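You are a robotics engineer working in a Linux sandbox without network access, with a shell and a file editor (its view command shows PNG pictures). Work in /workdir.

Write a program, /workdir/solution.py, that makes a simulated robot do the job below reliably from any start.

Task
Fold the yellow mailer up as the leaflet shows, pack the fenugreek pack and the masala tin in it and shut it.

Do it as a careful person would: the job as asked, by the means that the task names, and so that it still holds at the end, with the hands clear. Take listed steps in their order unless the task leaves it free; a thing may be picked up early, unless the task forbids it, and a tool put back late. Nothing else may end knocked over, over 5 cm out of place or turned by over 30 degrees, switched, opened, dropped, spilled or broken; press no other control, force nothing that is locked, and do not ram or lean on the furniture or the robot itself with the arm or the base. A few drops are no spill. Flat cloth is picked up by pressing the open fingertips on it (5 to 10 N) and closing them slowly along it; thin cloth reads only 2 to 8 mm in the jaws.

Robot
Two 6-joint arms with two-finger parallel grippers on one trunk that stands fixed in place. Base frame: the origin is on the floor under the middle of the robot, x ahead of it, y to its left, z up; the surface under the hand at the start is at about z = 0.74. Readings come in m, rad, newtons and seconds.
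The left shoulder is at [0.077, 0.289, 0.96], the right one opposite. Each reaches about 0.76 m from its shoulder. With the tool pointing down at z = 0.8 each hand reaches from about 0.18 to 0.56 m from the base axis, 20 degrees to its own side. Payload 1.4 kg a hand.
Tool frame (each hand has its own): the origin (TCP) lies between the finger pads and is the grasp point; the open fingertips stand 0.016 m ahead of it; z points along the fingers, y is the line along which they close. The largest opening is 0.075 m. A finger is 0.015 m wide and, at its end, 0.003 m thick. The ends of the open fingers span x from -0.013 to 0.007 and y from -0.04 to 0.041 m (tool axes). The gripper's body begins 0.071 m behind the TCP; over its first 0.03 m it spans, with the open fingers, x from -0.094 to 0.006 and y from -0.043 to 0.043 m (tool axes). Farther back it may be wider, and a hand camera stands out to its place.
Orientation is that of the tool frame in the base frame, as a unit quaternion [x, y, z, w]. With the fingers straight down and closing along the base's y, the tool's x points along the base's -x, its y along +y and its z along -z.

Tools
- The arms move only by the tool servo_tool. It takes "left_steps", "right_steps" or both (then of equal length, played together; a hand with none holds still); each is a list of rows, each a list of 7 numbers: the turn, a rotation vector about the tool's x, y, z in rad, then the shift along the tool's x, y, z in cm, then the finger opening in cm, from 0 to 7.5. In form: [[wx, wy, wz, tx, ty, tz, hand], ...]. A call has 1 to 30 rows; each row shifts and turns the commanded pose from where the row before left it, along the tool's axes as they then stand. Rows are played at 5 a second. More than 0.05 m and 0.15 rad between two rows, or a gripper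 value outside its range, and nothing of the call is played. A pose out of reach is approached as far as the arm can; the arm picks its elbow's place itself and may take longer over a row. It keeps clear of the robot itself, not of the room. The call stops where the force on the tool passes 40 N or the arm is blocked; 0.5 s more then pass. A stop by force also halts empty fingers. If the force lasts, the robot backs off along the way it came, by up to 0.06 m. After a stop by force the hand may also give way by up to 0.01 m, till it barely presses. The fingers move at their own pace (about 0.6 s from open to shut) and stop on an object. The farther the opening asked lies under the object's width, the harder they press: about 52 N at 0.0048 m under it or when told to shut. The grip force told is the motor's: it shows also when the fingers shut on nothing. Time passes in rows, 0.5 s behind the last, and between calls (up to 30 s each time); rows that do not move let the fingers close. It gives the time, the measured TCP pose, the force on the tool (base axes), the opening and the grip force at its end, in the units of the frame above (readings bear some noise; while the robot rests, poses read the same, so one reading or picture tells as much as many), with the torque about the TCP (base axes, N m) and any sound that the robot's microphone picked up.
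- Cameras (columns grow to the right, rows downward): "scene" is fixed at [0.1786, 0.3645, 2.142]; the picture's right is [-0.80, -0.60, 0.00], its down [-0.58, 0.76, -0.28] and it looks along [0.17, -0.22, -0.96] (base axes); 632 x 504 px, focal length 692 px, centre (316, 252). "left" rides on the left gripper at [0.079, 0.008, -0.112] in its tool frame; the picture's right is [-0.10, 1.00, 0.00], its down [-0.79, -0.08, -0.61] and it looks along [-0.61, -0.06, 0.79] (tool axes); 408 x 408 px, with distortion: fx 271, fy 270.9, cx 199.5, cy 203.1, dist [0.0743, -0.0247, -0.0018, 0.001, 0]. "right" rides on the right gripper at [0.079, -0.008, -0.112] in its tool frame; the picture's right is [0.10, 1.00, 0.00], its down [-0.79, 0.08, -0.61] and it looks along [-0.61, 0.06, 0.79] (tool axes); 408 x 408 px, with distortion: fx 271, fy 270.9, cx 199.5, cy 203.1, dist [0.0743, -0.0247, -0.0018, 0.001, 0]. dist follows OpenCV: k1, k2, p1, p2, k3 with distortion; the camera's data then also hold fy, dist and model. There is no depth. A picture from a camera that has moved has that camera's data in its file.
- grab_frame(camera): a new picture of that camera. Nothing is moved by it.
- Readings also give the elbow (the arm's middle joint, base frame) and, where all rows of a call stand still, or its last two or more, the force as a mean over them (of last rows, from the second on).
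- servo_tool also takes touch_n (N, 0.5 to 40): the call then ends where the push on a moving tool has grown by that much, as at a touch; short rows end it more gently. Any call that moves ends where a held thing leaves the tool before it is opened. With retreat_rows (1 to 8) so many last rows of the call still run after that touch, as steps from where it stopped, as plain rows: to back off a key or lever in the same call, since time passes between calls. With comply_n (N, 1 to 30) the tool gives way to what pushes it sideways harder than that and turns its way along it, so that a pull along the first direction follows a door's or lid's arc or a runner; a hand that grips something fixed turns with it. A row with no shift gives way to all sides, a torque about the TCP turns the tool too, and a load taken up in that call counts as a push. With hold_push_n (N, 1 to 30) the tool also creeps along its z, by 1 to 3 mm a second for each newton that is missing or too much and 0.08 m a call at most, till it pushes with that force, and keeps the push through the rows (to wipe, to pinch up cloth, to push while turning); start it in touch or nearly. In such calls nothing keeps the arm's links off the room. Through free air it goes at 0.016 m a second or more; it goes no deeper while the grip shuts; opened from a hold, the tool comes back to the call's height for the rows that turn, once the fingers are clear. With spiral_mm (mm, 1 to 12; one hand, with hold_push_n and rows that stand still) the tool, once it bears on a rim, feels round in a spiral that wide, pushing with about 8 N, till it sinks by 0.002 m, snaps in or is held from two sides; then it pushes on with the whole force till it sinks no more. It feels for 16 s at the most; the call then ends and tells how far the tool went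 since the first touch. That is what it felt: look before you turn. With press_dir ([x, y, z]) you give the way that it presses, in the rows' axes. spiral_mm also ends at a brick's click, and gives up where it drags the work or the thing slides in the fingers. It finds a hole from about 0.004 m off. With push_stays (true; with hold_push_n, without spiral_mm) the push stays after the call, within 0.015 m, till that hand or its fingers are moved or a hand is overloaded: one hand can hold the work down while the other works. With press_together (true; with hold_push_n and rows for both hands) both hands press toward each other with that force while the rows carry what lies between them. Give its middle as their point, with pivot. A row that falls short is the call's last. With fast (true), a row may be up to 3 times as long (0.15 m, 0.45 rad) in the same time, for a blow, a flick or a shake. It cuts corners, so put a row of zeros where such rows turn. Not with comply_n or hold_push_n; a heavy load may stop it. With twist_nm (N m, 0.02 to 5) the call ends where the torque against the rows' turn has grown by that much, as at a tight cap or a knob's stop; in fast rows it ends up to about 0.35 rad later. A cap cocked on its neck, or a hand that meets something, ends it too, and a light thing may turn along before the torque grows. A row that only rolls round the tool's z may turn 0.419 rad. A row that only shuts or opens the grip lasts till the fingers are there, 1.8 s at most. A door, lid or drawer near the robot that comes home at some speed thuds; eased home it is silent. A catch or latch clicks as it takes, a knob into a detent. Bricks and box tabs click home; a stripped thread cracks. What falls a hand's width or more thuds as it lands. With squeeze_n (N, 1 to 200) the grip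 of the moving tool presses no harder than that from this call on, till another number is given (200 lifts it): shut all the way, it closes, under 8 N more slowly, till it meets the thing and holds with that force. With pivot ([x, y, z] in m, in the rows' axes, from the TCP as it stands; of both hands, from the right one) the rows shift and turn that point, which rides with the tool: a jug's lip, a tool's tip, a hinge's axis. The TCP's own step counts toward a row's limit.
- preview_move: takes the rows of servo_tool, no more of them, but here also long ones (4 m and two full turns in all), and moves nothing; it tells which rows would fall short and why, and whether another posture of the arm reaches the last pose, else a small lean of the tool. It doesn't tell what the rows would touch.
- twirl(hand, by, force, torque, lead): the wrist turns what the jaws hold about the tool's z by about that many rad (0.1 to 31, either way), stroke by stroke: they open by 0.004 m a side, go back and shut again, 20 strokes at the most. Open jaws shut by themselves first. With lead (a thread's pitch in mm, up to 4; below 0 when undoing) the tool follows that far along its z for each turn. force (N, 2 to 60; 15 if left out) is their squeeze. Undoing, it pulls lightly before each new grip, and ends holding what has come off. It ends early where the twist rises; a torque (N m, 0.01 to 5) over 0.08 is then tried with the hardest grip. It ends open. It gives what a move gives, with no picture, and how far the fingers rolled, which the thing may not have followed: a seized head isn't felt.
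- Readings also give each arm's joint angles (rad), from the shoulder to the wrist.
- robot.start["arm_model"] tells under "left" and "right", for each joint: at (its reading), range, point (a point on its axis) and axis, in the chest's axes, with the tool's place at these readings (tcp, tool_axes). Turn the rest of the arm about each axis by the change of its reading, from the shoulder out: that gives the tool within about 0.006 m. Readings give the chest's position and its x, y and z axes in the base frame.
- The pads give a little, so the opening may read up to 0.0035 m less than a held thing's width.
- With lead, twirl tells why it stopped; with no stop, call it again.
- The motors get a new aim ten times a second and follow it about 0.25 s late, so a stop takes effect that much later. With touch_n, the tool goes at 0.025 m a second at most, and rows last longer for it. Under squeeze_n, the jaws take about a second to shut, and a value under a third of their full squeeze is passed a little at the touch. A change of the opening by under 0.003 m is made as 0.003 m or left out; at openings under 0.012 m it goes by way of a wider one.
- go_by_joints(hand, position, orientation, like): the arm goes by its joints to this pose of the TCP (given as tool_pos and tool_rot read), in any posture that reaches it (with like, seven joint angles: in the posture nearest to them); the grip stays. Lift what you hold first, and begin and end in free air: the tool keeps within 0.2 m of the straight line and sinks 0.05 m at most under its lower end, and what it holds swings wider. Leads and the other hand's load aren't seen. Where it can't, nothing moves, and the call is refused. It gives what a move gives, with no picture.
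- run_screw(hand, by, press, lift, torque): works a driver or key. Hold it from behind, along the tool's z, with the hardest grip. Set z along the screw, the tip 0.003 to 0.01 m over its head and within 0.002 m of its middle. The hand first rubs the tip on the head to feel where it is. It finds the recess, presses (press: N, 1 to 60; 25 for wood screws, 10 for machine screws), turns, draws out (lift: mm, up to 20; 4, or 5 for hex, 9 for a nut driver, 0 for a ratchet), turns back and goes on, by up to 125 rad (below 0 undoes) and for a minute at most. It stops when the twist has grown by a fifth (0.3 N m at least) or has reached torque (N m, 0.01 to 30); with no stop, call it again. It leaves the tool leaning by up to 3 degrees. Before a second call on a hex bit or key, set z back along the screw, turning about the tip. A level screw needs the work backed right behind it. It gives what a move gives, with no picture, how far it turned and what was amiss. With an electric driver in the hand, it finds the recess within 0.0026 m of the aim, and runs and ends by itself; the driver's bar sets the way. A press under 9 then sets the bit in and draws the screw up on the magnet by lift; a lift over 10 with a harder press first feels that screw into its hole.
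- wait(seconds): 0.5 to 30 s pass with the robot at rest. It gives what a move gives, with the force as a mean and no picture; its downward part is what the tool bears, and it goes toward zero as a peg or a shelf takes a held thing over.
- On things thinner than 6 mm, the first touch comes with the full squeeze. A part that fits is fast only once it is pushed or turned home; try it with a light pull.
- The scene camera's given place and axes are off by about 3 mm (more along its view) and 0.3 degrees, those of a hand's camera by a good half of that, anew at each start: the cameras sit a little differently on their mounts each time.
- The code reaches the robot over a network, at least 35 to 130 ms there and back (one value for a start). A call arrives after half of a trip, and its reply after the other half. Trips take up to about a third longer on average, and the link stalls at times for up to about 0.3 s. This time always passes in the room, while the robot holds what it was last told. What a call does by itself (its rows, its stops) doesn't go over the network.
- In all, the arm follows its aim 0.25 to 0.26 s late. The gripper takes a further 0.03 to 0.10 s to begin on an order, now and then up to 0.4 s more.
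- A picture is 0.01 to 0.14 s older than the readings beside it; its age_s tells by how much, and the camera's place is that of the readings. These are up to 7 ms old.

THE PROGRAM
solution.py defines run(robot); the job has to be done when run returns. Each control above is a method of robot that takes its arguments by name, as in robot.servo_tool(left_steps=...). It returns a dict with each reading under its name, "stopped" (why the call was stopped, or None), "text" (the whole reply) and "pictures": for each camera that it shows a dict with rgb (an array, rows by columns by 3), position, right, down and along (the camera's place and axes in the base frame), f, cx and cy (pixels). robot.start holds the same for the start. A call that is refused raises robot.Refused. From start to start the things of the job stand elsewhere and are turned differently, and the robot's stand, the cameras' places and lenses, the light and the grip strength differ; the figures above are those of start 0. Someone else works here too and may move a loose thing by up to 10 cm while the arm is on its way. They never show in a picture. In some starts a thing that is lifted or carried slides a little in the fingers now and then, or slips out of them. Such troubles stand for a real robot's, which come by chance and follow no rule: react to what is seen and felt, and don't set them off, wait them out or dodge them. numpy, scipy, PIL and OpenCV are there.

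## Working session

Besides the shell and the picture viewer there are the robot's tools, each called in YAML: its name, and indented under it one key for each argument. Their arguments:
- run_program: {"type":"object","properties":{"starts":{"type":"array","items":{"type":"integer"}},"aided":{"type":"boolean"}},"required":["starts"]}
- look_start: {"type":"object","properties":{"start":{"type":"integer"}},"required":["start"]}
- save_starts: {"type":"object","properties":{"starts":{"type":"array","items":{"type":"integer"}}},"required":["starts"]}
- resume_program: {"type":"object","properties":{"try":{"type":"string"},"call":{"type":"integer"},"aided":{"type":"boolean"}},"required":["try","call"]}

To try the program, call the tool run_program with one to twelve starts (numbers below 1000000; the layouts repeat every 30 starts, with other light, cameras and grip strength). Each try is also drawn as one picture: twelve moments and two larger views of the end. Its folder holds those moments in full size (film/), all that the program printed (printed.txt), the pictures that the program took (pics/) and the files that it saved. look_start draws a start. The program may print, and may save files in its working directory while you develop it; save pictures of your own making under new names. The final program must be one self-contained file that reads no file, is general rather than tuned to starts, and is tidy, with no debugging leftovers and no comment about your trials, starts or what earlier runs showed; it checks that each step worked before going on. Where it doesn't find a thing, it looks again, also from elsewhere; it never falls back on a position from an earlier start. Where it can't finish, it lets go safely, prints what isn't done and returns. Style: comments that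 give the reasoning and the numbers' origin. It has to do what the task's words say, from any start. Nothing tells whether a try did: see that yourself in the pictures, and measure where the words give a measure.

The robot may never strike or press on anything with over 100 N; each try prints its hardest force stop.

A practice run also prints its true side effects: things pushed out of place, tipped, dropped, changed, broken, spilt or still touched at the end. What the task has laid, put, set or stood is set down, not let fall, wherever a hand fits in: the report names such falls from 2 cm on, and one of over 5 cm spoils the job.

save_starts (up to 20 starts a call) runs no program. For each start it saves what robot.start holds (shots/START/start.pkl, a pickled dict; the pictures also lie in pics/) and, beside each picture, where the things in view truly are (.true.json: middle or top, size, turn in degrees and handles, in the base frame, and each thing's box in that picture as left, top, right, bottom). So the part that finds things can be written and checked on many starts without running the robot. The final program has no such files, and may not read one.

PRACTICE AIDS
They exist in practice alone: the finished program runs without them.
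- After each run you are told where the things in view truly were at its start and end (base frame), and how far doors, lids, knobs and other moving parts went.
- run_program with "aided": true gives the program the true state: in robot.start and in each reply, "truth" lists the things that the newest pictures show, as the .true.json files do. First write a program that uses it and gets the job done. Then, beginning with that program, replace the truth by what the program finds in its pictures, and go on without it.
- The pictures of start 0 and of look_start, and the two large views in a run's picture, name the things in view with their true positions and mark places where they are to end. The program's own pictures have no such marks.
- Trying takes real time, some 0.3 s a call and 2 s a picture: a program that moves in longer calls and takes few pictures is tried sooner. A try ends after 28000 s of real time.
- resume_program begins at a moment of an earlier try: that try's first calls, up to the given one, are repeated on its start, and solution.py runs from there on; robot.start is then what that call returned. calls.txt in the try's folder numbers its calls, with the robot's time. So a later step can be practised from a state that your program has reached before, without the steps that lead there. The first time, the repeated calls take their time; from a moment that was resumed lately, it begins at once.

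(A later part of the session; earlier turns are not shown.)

View /workdir/v/a.png

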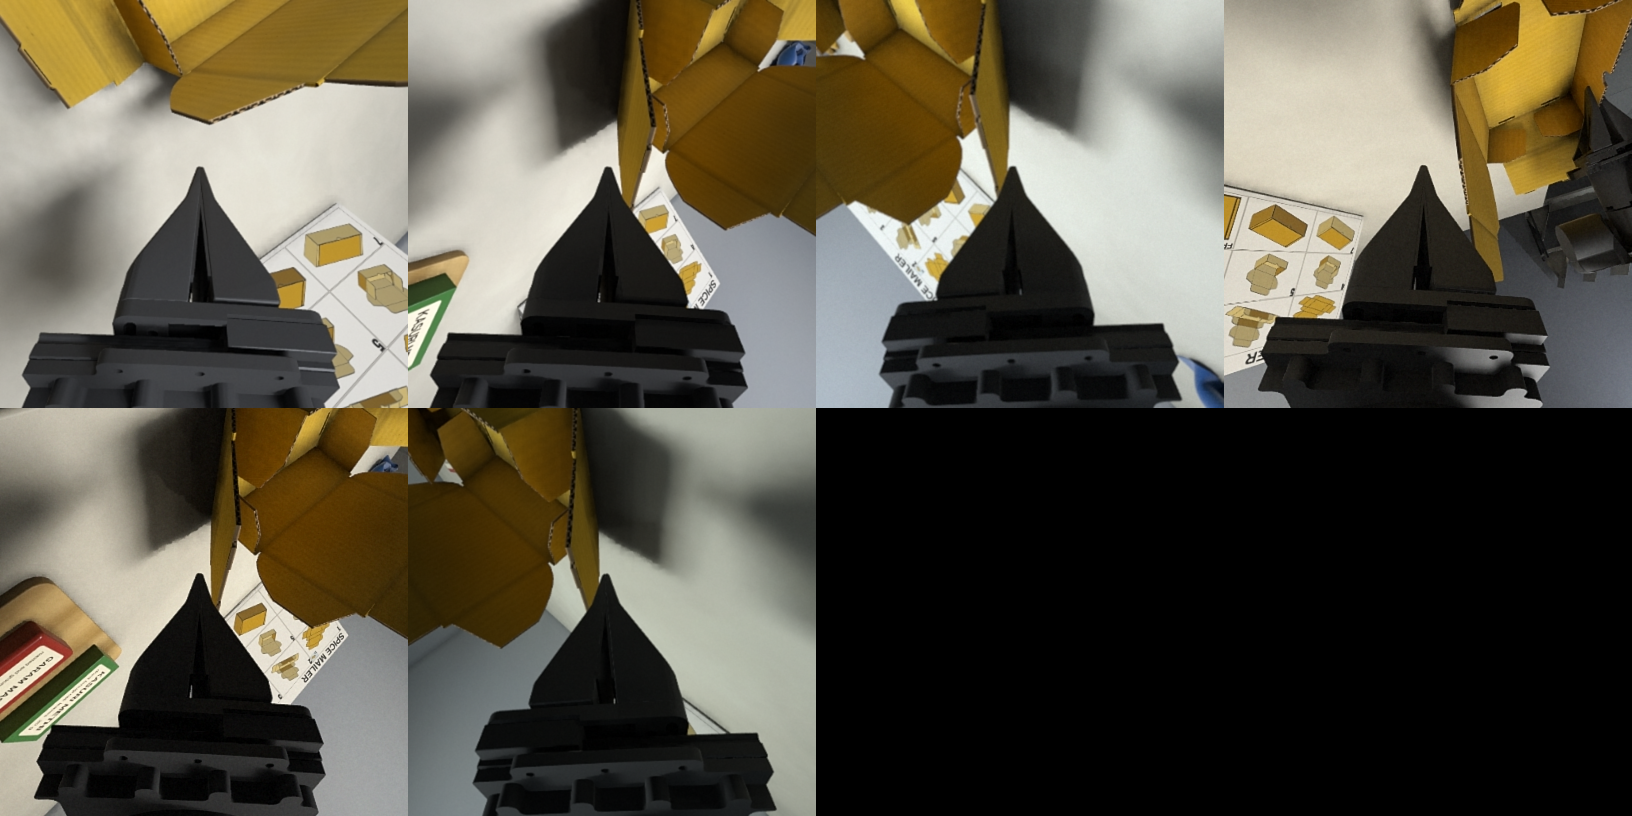

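```bash
cd /workdir && wc -l src/*.py dev/*.py && cat src/a_geometry.py
```

```text
   300 src/a_geometry.py
   328 src/b_ways.py
   245 src/c_motion.py
   338 src/d_sight.py
   472 src/e_job.py
    39 dev/base0.py
    10 dev/brief.py
    19 dev/cal.py
    96 dev/card.py
   118 dev/d_aid.py
    17 dev/dry.py
    26 dev/e1.py
     9 dev/e2.py
    20 dev/e3.py
     5 dev/ed.py
    12 dev/f1.py
    43 dev/feas.py
    29 dev/fita.py
    30 dev/fitc.py
    24 dev/fitc2.py
    13 dev/fitc3.py
    14 dev/fitk.py
   140 dev/geo.py
    36 dev/kin0.py
    26 dev/lab.py
    14 dev/lay.py
    22 dev/maps.py
    19 dev/ov.py
    28 dev/prim.py
    67 dev/rig1.py
    93 dev/rig2.py
   110 dev/rig3.py
   159 dev/rig4.py
   170 dev/rig5.py
    23 dev/show.py
     6 dev/t.py
    11 dev/top.py
    59 dev/vis0.py
    17 dev/x.py
    17 dev/x_main.py
    63 dev/x_roll.py
     5 dev/z_run.py
  3292 total
from contextlib import suppress

import cv2
import numpy as np
from scipy.linalg import block_diag
from scipy.optimize import least_squares
from scipy.sparse.csgraph import dijkstra
from scipy.spatial import cKDTree
from scipy.spatial.transform import Rotation

LEFT, RIGHT = 'left', 'right'
SIDES = (LEFT, RIGHT)
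SIGN = {LEFT: -1, RIGHT: 1}
X, Y, Z = np.eye(3)
TABLE = 740.0
HALF = 1.5


# ---------------------------------------------------------------- frames
def unit(v):
    v = np.asarray(v, float)
    return v / np.maximum(np.linalg.norm(v, axis=-1, keepdims=True), 1e-12)


def cos(degrees):
    return np.cos(np.radians(degrees))


def sin(degrees):
    return np.sin(np.radians(degrees))


def frame(axes=np.eye(3), origin=(0, 0, 0)):
    axes, origin = np.asarray(axes, float), np.asarray(origin, float)
    pose = np.zeros(np.broadcast_shapes(axes.shape[:-2], origin.shape[:-1]) + (4, 4))
    pose[..., :3, :3], pose[..., :3, 3], pose[..., 3, 3] = axes, origin, 1
    return pose


def shift(by):
    return frame(origin=by)


def spin(axis, radians):
    """Rotation matrices about one unit axis."""
    k = np.cross(np.eye(3), axis)
    a = np.asarray(radians, float)[..., None, None]
    return np.eye(3) + np.sin(a) * k + (1 - np.cos(a)) * (k @ k)


def turn(axis, degrees, about=(0, 0, 0)):
    return shift(about) @ frame(spin(axis, np.radians(degrees))) @ shift(-np.asarray(about, float))


def from_rotvec(v):
    return spin(unit(v), np.linalg.norm(v))


def to_rotvec(axes):
    return Rotation.from_matrix(axes).as_rotvec()


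def moved(pose, points):
    points = np.asarray(points, float)
    if points.ndim == 1:
        return pose[..., :3, :3] @ points + pose[..., :3, 3]
    return points @ np.swapaxes(pose[..., :3, :3], -1, -2) + pose[..., None, :3, 3]


def inverse(pose):
    back = np.swapaxes(pose[..., :3, :3], -1, -2)
    return frame(back, -(back @ pose[..., :3, 3:])[..., 0])


def lying(x, y, yaw):
    """Frame of something that lies on the table, at the middle of the card's thickness."""
    x, y, yaw = np.broadcast_arrays(x, y, yaw)
    return frame(spin(Z, np.radians(yaw)), np.stack([x, y, np.full(x.shape, TABLE + HALF)], -1))


def place_of(pose):
    return np.array([pose[0, 3], pose[1, 3], np.degrees(np.arctan2(pose[1, 0], pose[0, 0]))])


# ---------------------------------------------------------------- the arms
ROOT = {LEFT: np.array([60., 300, 960]), RIGHT: np.array([60., -300, 960])}
LINKS = np.array([(20, 0, 0), (0, 0, 264), (-60, 0, 245), (0, 0, 74.)])
WRIST = np.array([-44, 0, -166.3])
MOTOR = np.array([-66., 0, 0])
LOW = np.array([-2.58, -1.536, 0.35, -1.536, -1.536, -2.06])
HIGH = np.array([2.58, 2.06, 3.054, 1.536, 1.536, 2.06])
STIFFNESS = np.array([80, 80, 80, 10, 10, 10.])


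def joints_of(side, reading):
    q, sign = reading[side + '_joint angles'], 1 if side == RIGHT else -1
    return np.array([sign * q[0], q[1], q[3], q[4], sign * (q[5] - np.pi / 2), sign * q[6]])


def forward(side, q):
    """Tool pose and the five points shoulder, elbow, forearm's end, wrist, wrist motor."""
    heading = spin(Z, q[..., 0])
    points = [ROOT[side] + heading @ LINKS[0]]
    for i in (1, 2, 3):
        axes = heading @ spin(Y, q[..., 1:i + 1].sum(-1))
        points.append(points[-1] + axes @ LINKS[i])
    points.append(points[-1] + axes @ MOTOR)
    axes = axes @ spin(X, q[..., 4]) @ spin(Z, q[..., 5])
    return frame(axes, points[3] - axes @ WRIST), np.stack(points, -2)


def backward(side, pose):
    """Joint angles for tool poses, and how far (rad) they stay inside the joints' ranges."""
    x, y, z = np.moveaxis(moved(pose, WRIST) - ROOT[side], -1, 0)
    heading = np.arctan2(y, x)
    m = spin(Z, -heading) @ pose[..., :3, :3]
    dip = np.arctan2(m[..., 0, 2], m[..., 2, 2]) % (2 * np.pi)
    out, up = np.hypot(x, y) - LINKS[0, 0] - LINKS[3, 2] * np.sin(dip), z - LINKS[3, 2] * np.cos(dip)
    upper, fore = np.linalg.norm(LINKS[1:3], axis=1)
    bend = np.arccos(np.clip((out ** 2 + up ** 2 - upper ** 2 - fore ** 2) / (2 * upper * fore), -1, 1))
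    shoulder = np.arctan2(out, up) - np.arctan2(fore * np.sin(bend), upper + fore * np.cos(bend))
    elbow = bend - np.arctan2(LINKS[2, 0], LINKS[2, 2])
    q = np.stack([heading, shoulder, elbow, dip - shoulder - elbow, -np.arcsin(np.clip(m[..., 1, 2], -1, 1)),
                  np.arctan2(m[..., 1, 0], m[..., 1, 1])], -1)
    return q, np.minimum(q - LOW, HIGH - q).min(-1)


def hinges(side, q):
    """The joints' axes and a point on each."""
    pose, at = forward(side, q)
    heading = spin(Z, q[..., 0])
    bend, swing = heading[..., 1], (heading @ spin(Y, q[..., 1:4].sum(-1)))[..., 0]
    return (np.stack([heading[..., 2], bend, bend, bend, swing, pose[..., :3, 2]], -2),
            np.concatenate([0 * at[..., :1, :] + ROOT[side], at[..., (0, 1, 2, 3, 3), :]], -2))


def levers(side, q, point):
    """Motion (m per rad) of a point of the tool for each joint."""
    axes, anchors = hinges(side, q)
    return np.cross(axes, moved(forward(side, q)[0], point)[..., None, :] - anchors) / 1000


def softness(side, q):
    """How far (degrees per N) the hand tips over when its fingertips press down."""
    pose, at = forward(side, q)
    arms = (moved(pose, TIP)[..., None, :] - at) @ spin(Z, q[..., 0])
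    ahead = (arms[..., :3, 0] / STIFFNESS[1:4]).sum(-1)
    aside = arms[..., 3, 1] * np.cos(q[..., 1:4].sum(-1)) / STIFFNESS[4]
    return np.degrees(np.hypot(ahead, aside) / 1000)


# ---------------------------------------------------------------- the hand's shape
TIP = np.array([2., 0, 16])
FINGER = np.array([(-60, -80, 24), (-43, -46, 17), (-19, -30, 7.5), (4, -13, 3.5), (16, -2, 3.)])
FINGER_BACK = 7.0
LINK = 42
BLOCKS = np.array([[(-94, -45, -101), (8, 45, -60)], [(68, -24, -136), (100, 24, -104)],
                   [(-14, -8, -130), (70, 8, -115)], [(-76, -32, -198), (-12, 32, -100)]], float)
BONES = np.array([np.interp(np.r_[0:1:6j, 1.2:2:6j, 2.33:4:6j], range(5), one) for one in np.eye(5)]).T


def lattice(low, high, step):
    axes = [np.linspace(a, b, int(np.ceil((b - a) / step)) + 1) for a, b in zip(low, high)]
    return np.stack(np.meshgrid(*axes), -1).reshape(-1, len(axes))


CORNERS = np.vstack([lattice(a, b, 999) for a, b in BLOCKS])
BULK = np.vstack([lattice(a, b, 34) for a, b in BLOCKS])


def finger_points(opening):
    return np.array([(x, s * (opening / 2 + y), z) for s in (1, -1) for z, edge, thick in FINGER
                     for x in (edge, FINGER_BACK) for y in (0, thick)])


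HULL = np.vstack([CORNERS, finger_points(50)[1::2]])


def finger_gap(points, opening):
    """Distance of points (tool axes) from the fingers, never overrated."""
    x, y, z = np.moveaxis(points, -1, 0)
    out = abs(y) - opening / 2
    edge, thick = np.interp(z, FINGER[:, 0], FINGER[:, 1]), np.interp(z, FINGER[:, 0], FINGER[:, 2])
    return np.maximum.reduce([z - FINGER[-1, 0], FINGER[0, 0] - z, x - FINGER_BACK, 0.75 * (edge - x),
                              -out, out - thick])


def body_gap(points):
    x, y, z = np.moveaxis(points, -1, 0)
    return np.minimum.reduce([np.maximum(np.maximum(abs(x - c[0]) - h[0], abs(y - c[1]) - h[1]), abs(z - c[2]) - h[2])
                              for c, h in zip(BLOCKS.mean(1), (BLOCKS[:, 1] - BLOCKS[:, 0]) / 2)])


def bones(points):
    """Points along upper arm (6), forearm (6), wrist (3) and wrist motor (3)."""
    return BONES @ points


GUARDED = np.vstack([CORNERS, finger_points(75).reshape(2, len(FINGER), 4, 3)[:, (0, -1), 1::2].reshape(-1, 3)])


def trunk_gap(pose):
    """Room between the hand and where it may not go: the robot's stand and the arms' feet, which the robot refuses
    to come within 22 mm of, and the room's side walls."""
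    x, y, z = np.moveaxis(moved(pose, GUARDED), -1, 0)
    stand = np.linalg.norm(np.maximum([x - 146, abs(y) - 426, z - 851], 0), axis=0)
    foot = np.linalg.norm([x - 60, abs(y) - 300, np.maximum(z - 980, 0)], axis=0) - 51
    return np.minimum.reduce([stand - 22, foot - 22, x - 40, y + 570, 720 - y]).min(-1)


# ---------------------------------------------------------------- the blank
def mirrored(half):
    return half + [(-u, v) for u, v in half[::-1]]


def blank():
    """name: (parent, point on the crease, direction away from the crease, outline)."""
    panels = {'floor': (None, None, None, mirrored([(103.2, -61.5), (103.2, 61.5)])),
              'front wall': ('floor', (0, -61.5), (0, -1), mirrored([(100, -61.5), (100, -124.5)])),
              'back wall': ('floor', (0, 61.5), (0, 1), mirrored([(100, 61.5), (100, 125)])),
              'lid': ('back wall', (0, 125), (0, 1), mirrored([(92, 125), (92, 243)])),
              'flap': ('lid', (0, 243), (0, 1), mirrored([(87, 243), (87, 280), (81, 294), (67, 300)]))}
    ear = [(100, 66), (153, 66), (157, 70), (157, 106), (133, 119), (100, 122)]
    for side, s in ((LEFT, -1), (RIGHT, 1)):
        for name, parent, outline in (
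                ('front ear', 'front wall', [(u, -v) for u, v in ear]),
                ('back ear', 'back wall', ear),
                ('outer wall', 'floor', [(103.2, -61.5), (166.3, -61.5), (166.3, 61.5), (103.2, 61.5)]),
                ('wall top', side + ' outer wall', [(166.3, -58.5), (173, -58.5), (173, 58.5), (166.3, 58.5)]),
                ('inner wall', side + ' wall top', [(173, -58.5), (235, -56), (235, 56), (173, 58.5)]),
                ('wing', 'lid', [(92, 125), (110, 135), (130, 156), (146, 180), (146, 217), (92, 236)])):
            panels[side + ' ' + name] = (parent, (s * outline[0][0], 0), (s, 0), [(s * u, v) for u, v in outline])
    return panels


def anticlockwise(outline):
    p = np.array(outline, float)
    q = np.roll(p, -1, 0)
    return p if (p[:, 0] * q[:, 1] - p[:, 1] * q[:, 0]).sum() > 0 else p[::-1]


PANELS = blank()
NAMES = list(PANELS)
INDEX = {name: i for i, name in enumerate(NAMES)}
OUTLINE = {name: anticlockwise(panel[3]) for name, panel in PANELS.items()}
OUTWARD = {name: unit(np.roll(p, -1, 0) - p)[:, ::-1] * (1, -1) for name, p in OUTLINE.items()}


def flat(p):
    p = np.asarray(p, float)
    return np.concatenate([p, np.zeros(p.shape[:-1] + (1,))], -1)


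def crease(name):
    """A point on a panel's crease, the direction away from it and the axis it folds up about."""
    point, out = flat(PANELS[name][1]), flat(PANELS[name][2])
    return point, out, np.cross(out, Z)


def outside(name, p):
    """How far points of the flat blank lie outside a panel (below 0: inside)."""
    return (p[..., :2] @ OUTWARD[name].T - (OUTWARD[name] * OUTLINE[name]).sum(1)).max(-1)


def folded(angles):
    """Every panel's frame in the floor's."""
    poses = [np.eye(4)]
    for name in NAMES[1:]:
        point, _, axis = crease(name)
        poses.append(poses[INDEX[PANELS[name][0]]] @ turn(axis, angles.get(name, 0), point))
    return np.array(poses)


def rim(outline, step):
    """Points along an outline and its outward normals there."""
    points, normals = [], []
    for a, b in zip(outline, np.roll(outline, -1, 0)):
        count = int(np.ceil(np.linalg.norm(b - a) / step))
        points += [a + (b - a) * (i + 0.5) / count for i in range(count)]
        normals += [unit(b - a)[::-1] * (1, -1)] * count
    return flat(points), flat(normals)


def dots(name):
    inner = lattice(OUTLINE[name].min(0), OUTLINE[name].max(0), 15)
    return np.vstack([flat(OUTLINE[name]), rim(OUTLINE[name], 8)[0], flat(inner[outside(name, inner) < -5])])


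DOTS = np.vstack([dots(name) for name in NAMES])
DOT_PANEL = np.concatenate([np.full(len(dots(name)), i) for i, name in enumerate(NAMES)])


def carried(poses, panels, points):
    return (poses[panels, :3, :3] @ points[..., None])[..., 0] + poses[panels, :3, 3]


def cloud(angles):
    return carried(folded(angles), DOT_PANEL, DOTS)
```

```bash
cd /workdir && cat src/b_ways.py
```

```text
# ---------------------------------------------------------------- ways of using a hand on the box
class Trouble(Exception):
    """A step went wrong in a way that looking again and retrying may mend."""


class Slip(Trouble):
    """The robot has felt something leave the jaws."""


class Ways:
    """Alternatives for one hand.  Each is a few key poses in the floor's frame, one for each stage; a stage is
    (angles of the creases, jaw opening, panels that the fingers may touch)."""

    def __init__(self, options, stages, press=0):
        self.stages, self.press, self.barred = stages, press, {}
        poses = np.array([o[0] for o in options]).reshape(max(len(options), 1), -1, 4, 4)
        room = np.min(moved(poses, CORNERS)[..., 2], axis=(1, 2), initial=99) - 6
        clouds = [cloud(stage[0]) for stage in stages]
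        for i, (points, (_, opening, touching)) in enumerate(zip(clouds, stages) if options else ()):
            live = np.flatnonzero(room > 1)
            raised = points[:, 2] > 2
            free = ~np.isin(DOT_PANEL[raised], [INDEX[name] for name in touching])
            for part in np.array_split(live, len(live) // 100 + 1):
                local = moved(inverse(poses[part, i % poses.shape[1]]), points[raised]).astype(np.float32)
                gap = np.minimum(body_gap(local).min(-1, initial=99) - 3,
                                 finger_gap(local[:, free], opening).min(-1, initial=99))
                room[part] = np.minimum(room[part], gap - HALF)
        keep = np.flatnonzero(room[:len(options)] > 1)
        if not len(keep):
            raise Trouble('the card leaves no room for the hand')
        self.poses, self.room = poses[keep], room[keep]
        self.merit = np.minimum(self.room, 12) / 12 - np.array([options[i][1] for i in keep])
        self.details = [options[i][2] for i in keep]
        self.trees = [cKDTree(points) for points in (clouds if poses.shape[1] > 1 else [np.vstack(clouds)])]

    def reach(self, hand, box, spare, some=slice(None)):
        """Scores and joint angles of the ways with the box there, and which of them this arm can follow."""
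        poses = box @ self.poses[some]
        q, margin = hand.roughly(poses)
        margin = np.minimum(margin, 0.08 + (trunk_gap(poses) - 5 - self.press * 0.7) / 120).min(-1, initial=9)
        score = self.merit[some] + np.minimum(margin, 0.35) / 0.35
        if self.press:
            score -= np.maximum(softness(hand.side, q[:, 0]) * 16 - 8, 0) / 10
        if self.barred:
            margin = margin - 9 * self.barred[hand.side][some]
        return score, q, np.flatnonzero((margin > spare) & (abs(np.diff(q, axis=1)).max((1, 2), initial=0) < 1.7))

    def unhindered(self, box, ground, some):
        return ground.above(moved(box @ self.poses[some], HULL)).min((1, 2), initial=99) > 3

    def hope(self, hand, box, ground):
        """A quick guess at the best score, from a sample of the ways."""
        some = np.argsort(-self.merit)[::len(self.merit) // 100 + 1]
        score, _, good = self.reach(hand, box, 0.13, some)
        return score[good[self.unhindered(box, ground, some[good])]].max(initial=-9)

    def ranked(self, hand, box, ground, spare, most=100):
        """(score, index, joints) of the ways that this arm can follow with its links clear of the card, best first."""
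        side = hand.side
        score, q, good = self.reach(hand, box, spare)
        if self.press:
            tips = moved(box @ self.poses[good, 0], TIP + np.outer((-1, 1), Y) * self.stages[0][1] / 2)
            good = good[tips[..., 0].min(-1) > ground.edge + 12]
        good = good[np.argsort(-score[good])[:most]]
        aimed = forward(side, q[good] - levers(side, q[good], TIP)[..., 2] * self.press / STIFFNESS)[0]
        good = good[self.unhindered(box, ground, good) & (trunk_gap(aimed).min(-1) > 12)]
        links = moved(inverse(box), bones(forward(side, q[good])[1])[..., 8:, :])
        gap = np.min([tree.query(links[:, i], distance_upper_bound=LINK + 20)[0].min(-1)
                      for i, tree in enumerate(self.trees)], 0) - LINK
        score[good] -= np.maximum(20 - gap, 0) / 40
        return [(score[i], i, q[i]) for i in sorted(good[gap > 0], key=lambda i: -score[i])]


def pointing(along, across, tip):
    """Tool pose with the fingers along one direction, closing along another, the fingertip at a point."""
    return frame(np.array([np.cross(across, along), across, along]).T, tip) @ shift(-TIP)


def upright(heading, aside, ahead, tip=(0, 0, 0)):
    """Fingers down with the camera toward heading, then the wrist leaned toward +v (ahead) and +u (aside)."""
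    lean = spin(Y, np.radians(aside)) @ spin(X, np.radians(-ahead))
    return pointing(lean @ -Z, lean @ (sin(heading), -cos(heading), 0), tip)


LEANS = [(a, b) for a in (-45, -30, -15, 0, 15, 30, 45) for b in (-40, -25, -10, 5, 20) if np.hypot(a, b) < 53]


def blend(a, b, part):
    return {name: a.get(name, 0) * (1 - part) + b.get(name, 0) * part for name in {*a, *b}}


def between(path, part):
    """The creases' angles some part of the way along a list of states."""
    i = min(int(part * (len(path) - 1)), len(path) - 2)
    return blend(path[i], path[i + 1], part * (len(path) - 1) - i)


class Bite:
    """Jaws from above across a wall that lies flat or nearly, to be tilted about its crease.  A flat wall is taken by
    its ear, with the inner finger in the cut beside it; a wall that has risen stops the inner finger itself."""

    def __init__(self, name, along, camera, lean, risen):
        point, self.out, axis = crease(name)
        self.point, self.camera, self.lean = point + abs(axis) * along, axis * camera, lean
        near, far = (3.5, 59.3) if abs(along) > 100 else (1, 63)
        self.first = min(risen / 4, 5)
        self.middle, self.span = np.array([(near + far) / 2, far - near]) * cos(risen - self.first)

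    def pose(self, tilt, height=1):
        up, out = Z * cos(tilt) - self.out * sin(tilt), self.out * cos(tilt) + Z * sin(tilt)
        along = -up * cos(self.lean) - self.camera * sin(self.lean)
        across = np.cross(along, self.camera * cos(self.lean) - up * sin(self.lean))
        return pointing(along, across, self.point + out * self.middle + Z * height)


def bite_ways(name, angles, places, touching, tilt):
    risen, options = angles.get(name, 0), []
    for along in places:
        for camera in (1, -1):
            for lean in (12, 18, 25, 33) if abs(along) > 100 else (-22, -11, 0, 12, 24, 34):
                bite = Bite(name, along, camera, lean, risen)
                options.append(([bite.pose(angle) for angle in (bite.first, tilt / 2, tilt)], abs(lean - 16) / 80, bite))
    return Ways(options, [(angles, 75, touching)] + [({**angles, name: risen + angle}, bite.span, touching) for angle in (tilt / 2, tilt)], 20)


def grasps(name, depth):
    """Tool poses on the flat blank that pinch a panel about depth deep, across any stretch of its free edge."""
    for angle in range(0, 360, 15):
        along = np.array([cos(angle), sin(angle), 0])
        for point, normal in zip(*rim(OUTLINE[name], 16)):
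            tip = point + along * depth
            before = point - np.outer((3, 12, 25), along)
            if normal @ along < -0.7 and outside(name, tip) < -12 and \
                    all((outside(other, before) > 1).all() for other in NAMES):
                for across in (Z, -Z):
                    yield pointing(along, across, tip), 0.5 * (1 + normal @ along)


def pinch_ways(name, path, entry=None, also=(), holds=None, depth=22):
    """Pinch a panel and carry it through a list of states.  With entry, the open jaws come in as they would for that
    state, and shutting them bends the panel there from the first state."""
    i = INDEX[name]
    start = entry or path[0]
    parts = np.linspace(0, 1, 5)
    states = [between([start] + path[1:], part) for part in parts]
    frames = np.array([folded(state)[i] for state in states])
    first = folded(path[0])[i]
    options = []
    for grasp, cost in holds or grasps(name, depth):
        near = frames[0] @ grasp
        near[:3, 3] += moved(first @ grasp, TIP - 10 * Z) - moved(near, TIP - 10 * Z)
        poses = [near @ shift(-(depth + 18) * Z), near, *(frames @ grasp)]
        options.append((poses, cost, grasp))
    return Ways(options, [(path[0], 44, also)] * 2 + [(state, 3, (name, *also)) for state in states])


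def pins(spots):
    return lambda path: hold_ways(path, spots)


def hold_ways(path, spots):
    """One shut hand presses the blank on the table, at one of these (u, v, cost)."""
    poses = [(upright(heading, *lean), np.hypot(*lean) / 150) for heading in range(0, 360, 30) for lean in LEANS]
    options = [([shift((u, v, HALF)) @ pose], cost + more, None)
               for u, v, cost in spots for pose, more in poses]
    return Ways(options, [(between(path, part), 0, ()) for part in np.linspace(1, 0, 11)], 16)


def grip_ways(path):
    """One hand holds the box by its front wall, which it keeps upright."""
    first, *rest = [{**state, 'front wall': 87} for state in path]
    return pinch_ways('front wall', [path[0], *rest], first)


FINGER_EDGES = np.array([(x, y, z) for z in np.arange(16, -40, -2.)
                         for x in (np.interp(z, FINGER[:, 0], FINGER[:, 1]), FINGER_BACK)
                         for y in (0, np.interp(z, FINGER[:, 0], FINGER[:, 2]))])
SHUT_EDGES = np.vstack([FINGER_EDGES, FINGER_EDGES * (1, -1, 1)])


def behind(name, panel, spot, hand, edges=SHUT_EDGES):
    """The hand, turned as given, with its fingertip at a spot of a panel and then drawn back till it only just
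    touches the panel's underside."""
    pose = shift(moved(panel, flat(spot))) @ hand
    local = moved(inverse(panel) @ pose, edges)
    depth = np.where(outside(name, local) < 0, local[..., 2], 0).max(-1) + HALF
    return shift(-depth[..., None] * panel[:3, 2]) @ pose


def pushing(path, spot, hand, sway, part):
    """Pose some part of the way through a push; the hand sways by (aside, ahead) degrees over the whole of it."""
    name, first, later = spot[0], np.array(spot[1]), np.array(spot[-1])
    hand = turn(Y, sway[0] * part) @ turn(X, -sway[1] * part) @ hand
    return behind(name, folded(between(path, part))[INDEX[name]], first + (later - first) * min(4 * part, 1), hand)


def push_ways(path, spots, touching=(), sways=((0, 0),), leans=LEANS):
    """Shut fingers push the card through a list of states.  spots: a panel and the (u, v) where they bear at first,
    and later."""
    parts = np.linspace(0, 1, 7)
    states = [between(path, part) for part in parts]
    hands = np.array([upright(heading, *lean) for heading in range(0, 360, 30) for lean in leans])
    options = []
    for spot in spots:
        panels = np.array([folded(state)[INDEX[spot[0]]] for state in states])
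        for sway in sways:
            poses = np.stack([pushing(path, spot, hands, sway, part) for part in parts], 1)
            # Fingers that have to move along their own length towards the wrist would only slide off the edge.
            slip = -(poses[..., :3, 2] * panels[:, :3, 2]).sum(-1).min(1)
            # Where the shaft bears on the panel's edge instead of the tip on its face, the push has other levers.
            aloof = -moved(inverse(panels) @ poses, TIP)[:, :3, 2].min(1)
            cost = (1 + poses[..., 2, 2].mean(1)) / 2 + np.maximum(slip - 0.3, 0) + np.maximum(aloof - 8, 0) / 12
            clear = shift(-10 * panels[0, :3, 2]) @ poses[:, :1]
            poses = np.concatenate([clear @ shift(-45 * Z), clear, poses], 1)
            good = (slip < 0.9) & (moved(poses, TIP)[..., 2].min(1) > 2)
            options += [(poses[i], cost[i] + np.hypot(*sway) / 300, (spot, hands[i], sway)) for i in np.flatnonzero(good)]
    names = {spot[0] for spot in spots}
    return Ways(options, [(path[0], 0, ()), (path[0], 0, names)] + [(state, 0, (*names, *touching)) for state in states])


class Roll:
    """The inner fingertip takes a side wall from the table up, over the top and down inside the box.  Pushed at its
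    far end, the card gives at one crease after the other, from the floor outward, each time where the lever is
    longest.  On the way the jaws open, so that the outer finger backs the wall, and at the end they squeeze it."""
    # Outer wall, wall top and inner wall (degrees); the fingertip's distance from the inner wall's crease; the hand's
    # lean; the outer finger's distance from the upright wall.
    KEYS = np.array([(8, 0, 0, 52, 48, 0), (35, 3, 3, 48, 48, 0), (65, 3, 3, 47, 48, 0), (92, 5, 5, 46, 42, 0),
                     (91, 45, 10, 45, 34, 8), (90, 90, 10, 45, 18, 9), (90, 104, 35, 47, 4, 4), (90, 100, 64, 50, 2, 1),
                     (90, 90, 90, 53, 0, 0)], float)

    def __init__(self, side, angles, along, heading, ahead):
        self.side, self.angles, self.heading, self.ahead = side, angles, heading, ahead
        self.names = [side + part for part in (' outer wall', ' wall top', ' inner wall')]
        now = [angles.get(name, 0) for name in self.names]
        self.flat = now[0] < 12
        self.keys = np.c_[self.KEYS, [-28] + [along] * (len(self.KEYS) - 1)]
        if not self.flat:
            # Creases that were bent before keep what they have, and the fingertip starts a little behind the card.
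            self.keys[:, :3] = np.maximum(self.keys[:, :3], np.minimum(now, 90))
            self.keys[0, 0], self.keys[0, 3], self.keys[0, 6] = now[0] - 5, 48, along

    def at(self, step):
        """Pose, opening and state at a key, or between two."""
        *angles, reach, lean, spare, along = (np.interp(step, range(len(self.keys)), column) for column in self.keys.T)
        state, name, sign = {**self.angles, **dict(zip(self.names, angles))}, self.names[2], SIGN[self.side]
        panel, spot = folded(state)[INDEX[name]], (sign * (173 + reach), along)
        hand = upright(self.heading, sign * lean, self.ahead)
        opening = np.clip((104.7 + spare - sign * moved(panel, (*spot, -HALF))[0]) / cos(lean), 0, 72)
        inner = np.array([1, -np.sign(hand[0, 1] * sign), 1])
        gap = Y * inner * opening / 2
        edges = FINGER_EDGES * inner + gap if opening else SHUT_EDGES
        return behind(name, panel, spot, hand @ shift(-gap), edges), opening, state


def roll_ways(side, angles, count):
    options, touching = [], [side + part for part in (' inner wall', ' wall top', ' outer wall', ' front ear', ' back ear')]
    for along in (-24, -12, 0, 12, 24):
        for heading in (90, -90) if count > 4 else range(0, 360, 30):
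            for ahead in (-35, -25, -15, -5, 5):
                roll = Roll(side, angles, along, heading, ahead)
                keys = [roll.at(i) for i in range(count)]
                outset = shift((22 * SIGN[side], 0, 0) * np.array(roll.flat)) @ keys[0][0] @ shift(-35 * Z)
                options.append(([outset] + [key[0] for key in keys], abs(along) / 60 + abs(ahead) / 100, roll))
    return Ways(options, [(angles, keys[0][1], touching)] + [(state, opening, touching) for _, opening, state in keys])


def side_grip(size, lean, roll, flip):
    """Tool pose in an item's frame, whose origin is the middle of its underside: jaws across its width, with the
    lower fingertip 3 mm above the underside."""
    return upright(180 * flip, lean, roll, (0, 0, 3 + abs(sin(roll)) * size[1] / 2))


GRIPS = [(lean, flip) for lean in (-36, -24, -12, 0, 12, 24, 36) for flip in (0, 1)]


def place_ways(angles, size, rest):
    """Lower an item into the box on to this height, its length along the box's."""
    options = []
    for lean, flip in GRIPS:
        for v in (-8, 0):
            for yaw in (-8, 0, 8, 172, 180, 188):
                pose = shift((0, v, rest)) @ turn(Z, yaw) @ side_grip(size, lean, 0, flip)
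                poses = [shift((82 - rest) * part * Z) @ pose for part in (1, 0.5, 0)]
                options.append((poses, abs(lean) / 90 + abs(sin(yaw)), GRIPS.index((lean, flip))))
    return Ways(options, [(angles, size[1] + 8, ())] * 3)


CORE = np.array([(-44, 0, -130), (-44, 0, -80), (-22, 0, -30), (0, 0, 0), (30, 0, -120), (85, 0, -120.)])
GIRTH = np.r_[[52] * 15, [41] * 3, 48, 57, 47, 22, 22, 22]
APART = GIRTH[:, None] + GIRTH
APART[-len(CORE):, -len(CORE):] = -99
SKIN = np.vstack([BULK, finger_points(0), finger_points(60)])


def arms_gap(side, q, other_q):
    """Room between two arms, for all their postures.  The girths include the margin that the robot keeps."""
    pose, points = forward(side, q)
    other_pose, other_points = forward(other(side), other_q)
    mine = np.concatenate([bones(points), moved(pose, CORE)], -2)
    links = np.linalg.norm(mine[..., None, :] - np.vstack([bones(other_points), moved(other_pose, CORE)]), axis=-1) - APART
    local = moved(inverse(pose), moved(other_pose, SKIN))
    return np.minimum(links.min((-1, -2)), np.minimum(body_gap(local), finger_gap(local, 0)).min(-1) - 10)


def other(side):
    return LEFT if side == RIGHT else RIGHT


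def choose(hands, box, ground, work, hold=None, spare=0.08):
    """Best (score, side, way of working, way of holding) with the box there, or None."""
    best = None
    for side in SIDES:
        workers = work.ranked(hands[side], box, ground, spare)
        holders = hold.ranked(hands[other(side)], box, ground, spare) if hold and workers else []
        for score, i, q in workers[:8]:
            j = None
            if hold:
                if not holders:
                    break
                held = np.array([h[2][-1] for h in holders[:100]])
                gaps = np.min([arms_gap(other(side), held, at) for at in q], 0)
                total = np.array([h[0] for h in holders[:100]]) + np.minimum(gaps, 40) / 40 - 99 * (gaps < 13)
                score, j = score + total.max() - 3, holders[total.argmax()][1]
            if score > -50 and (best is None or score > best[0]):
                best = (score, side, i, j)
    return best
```

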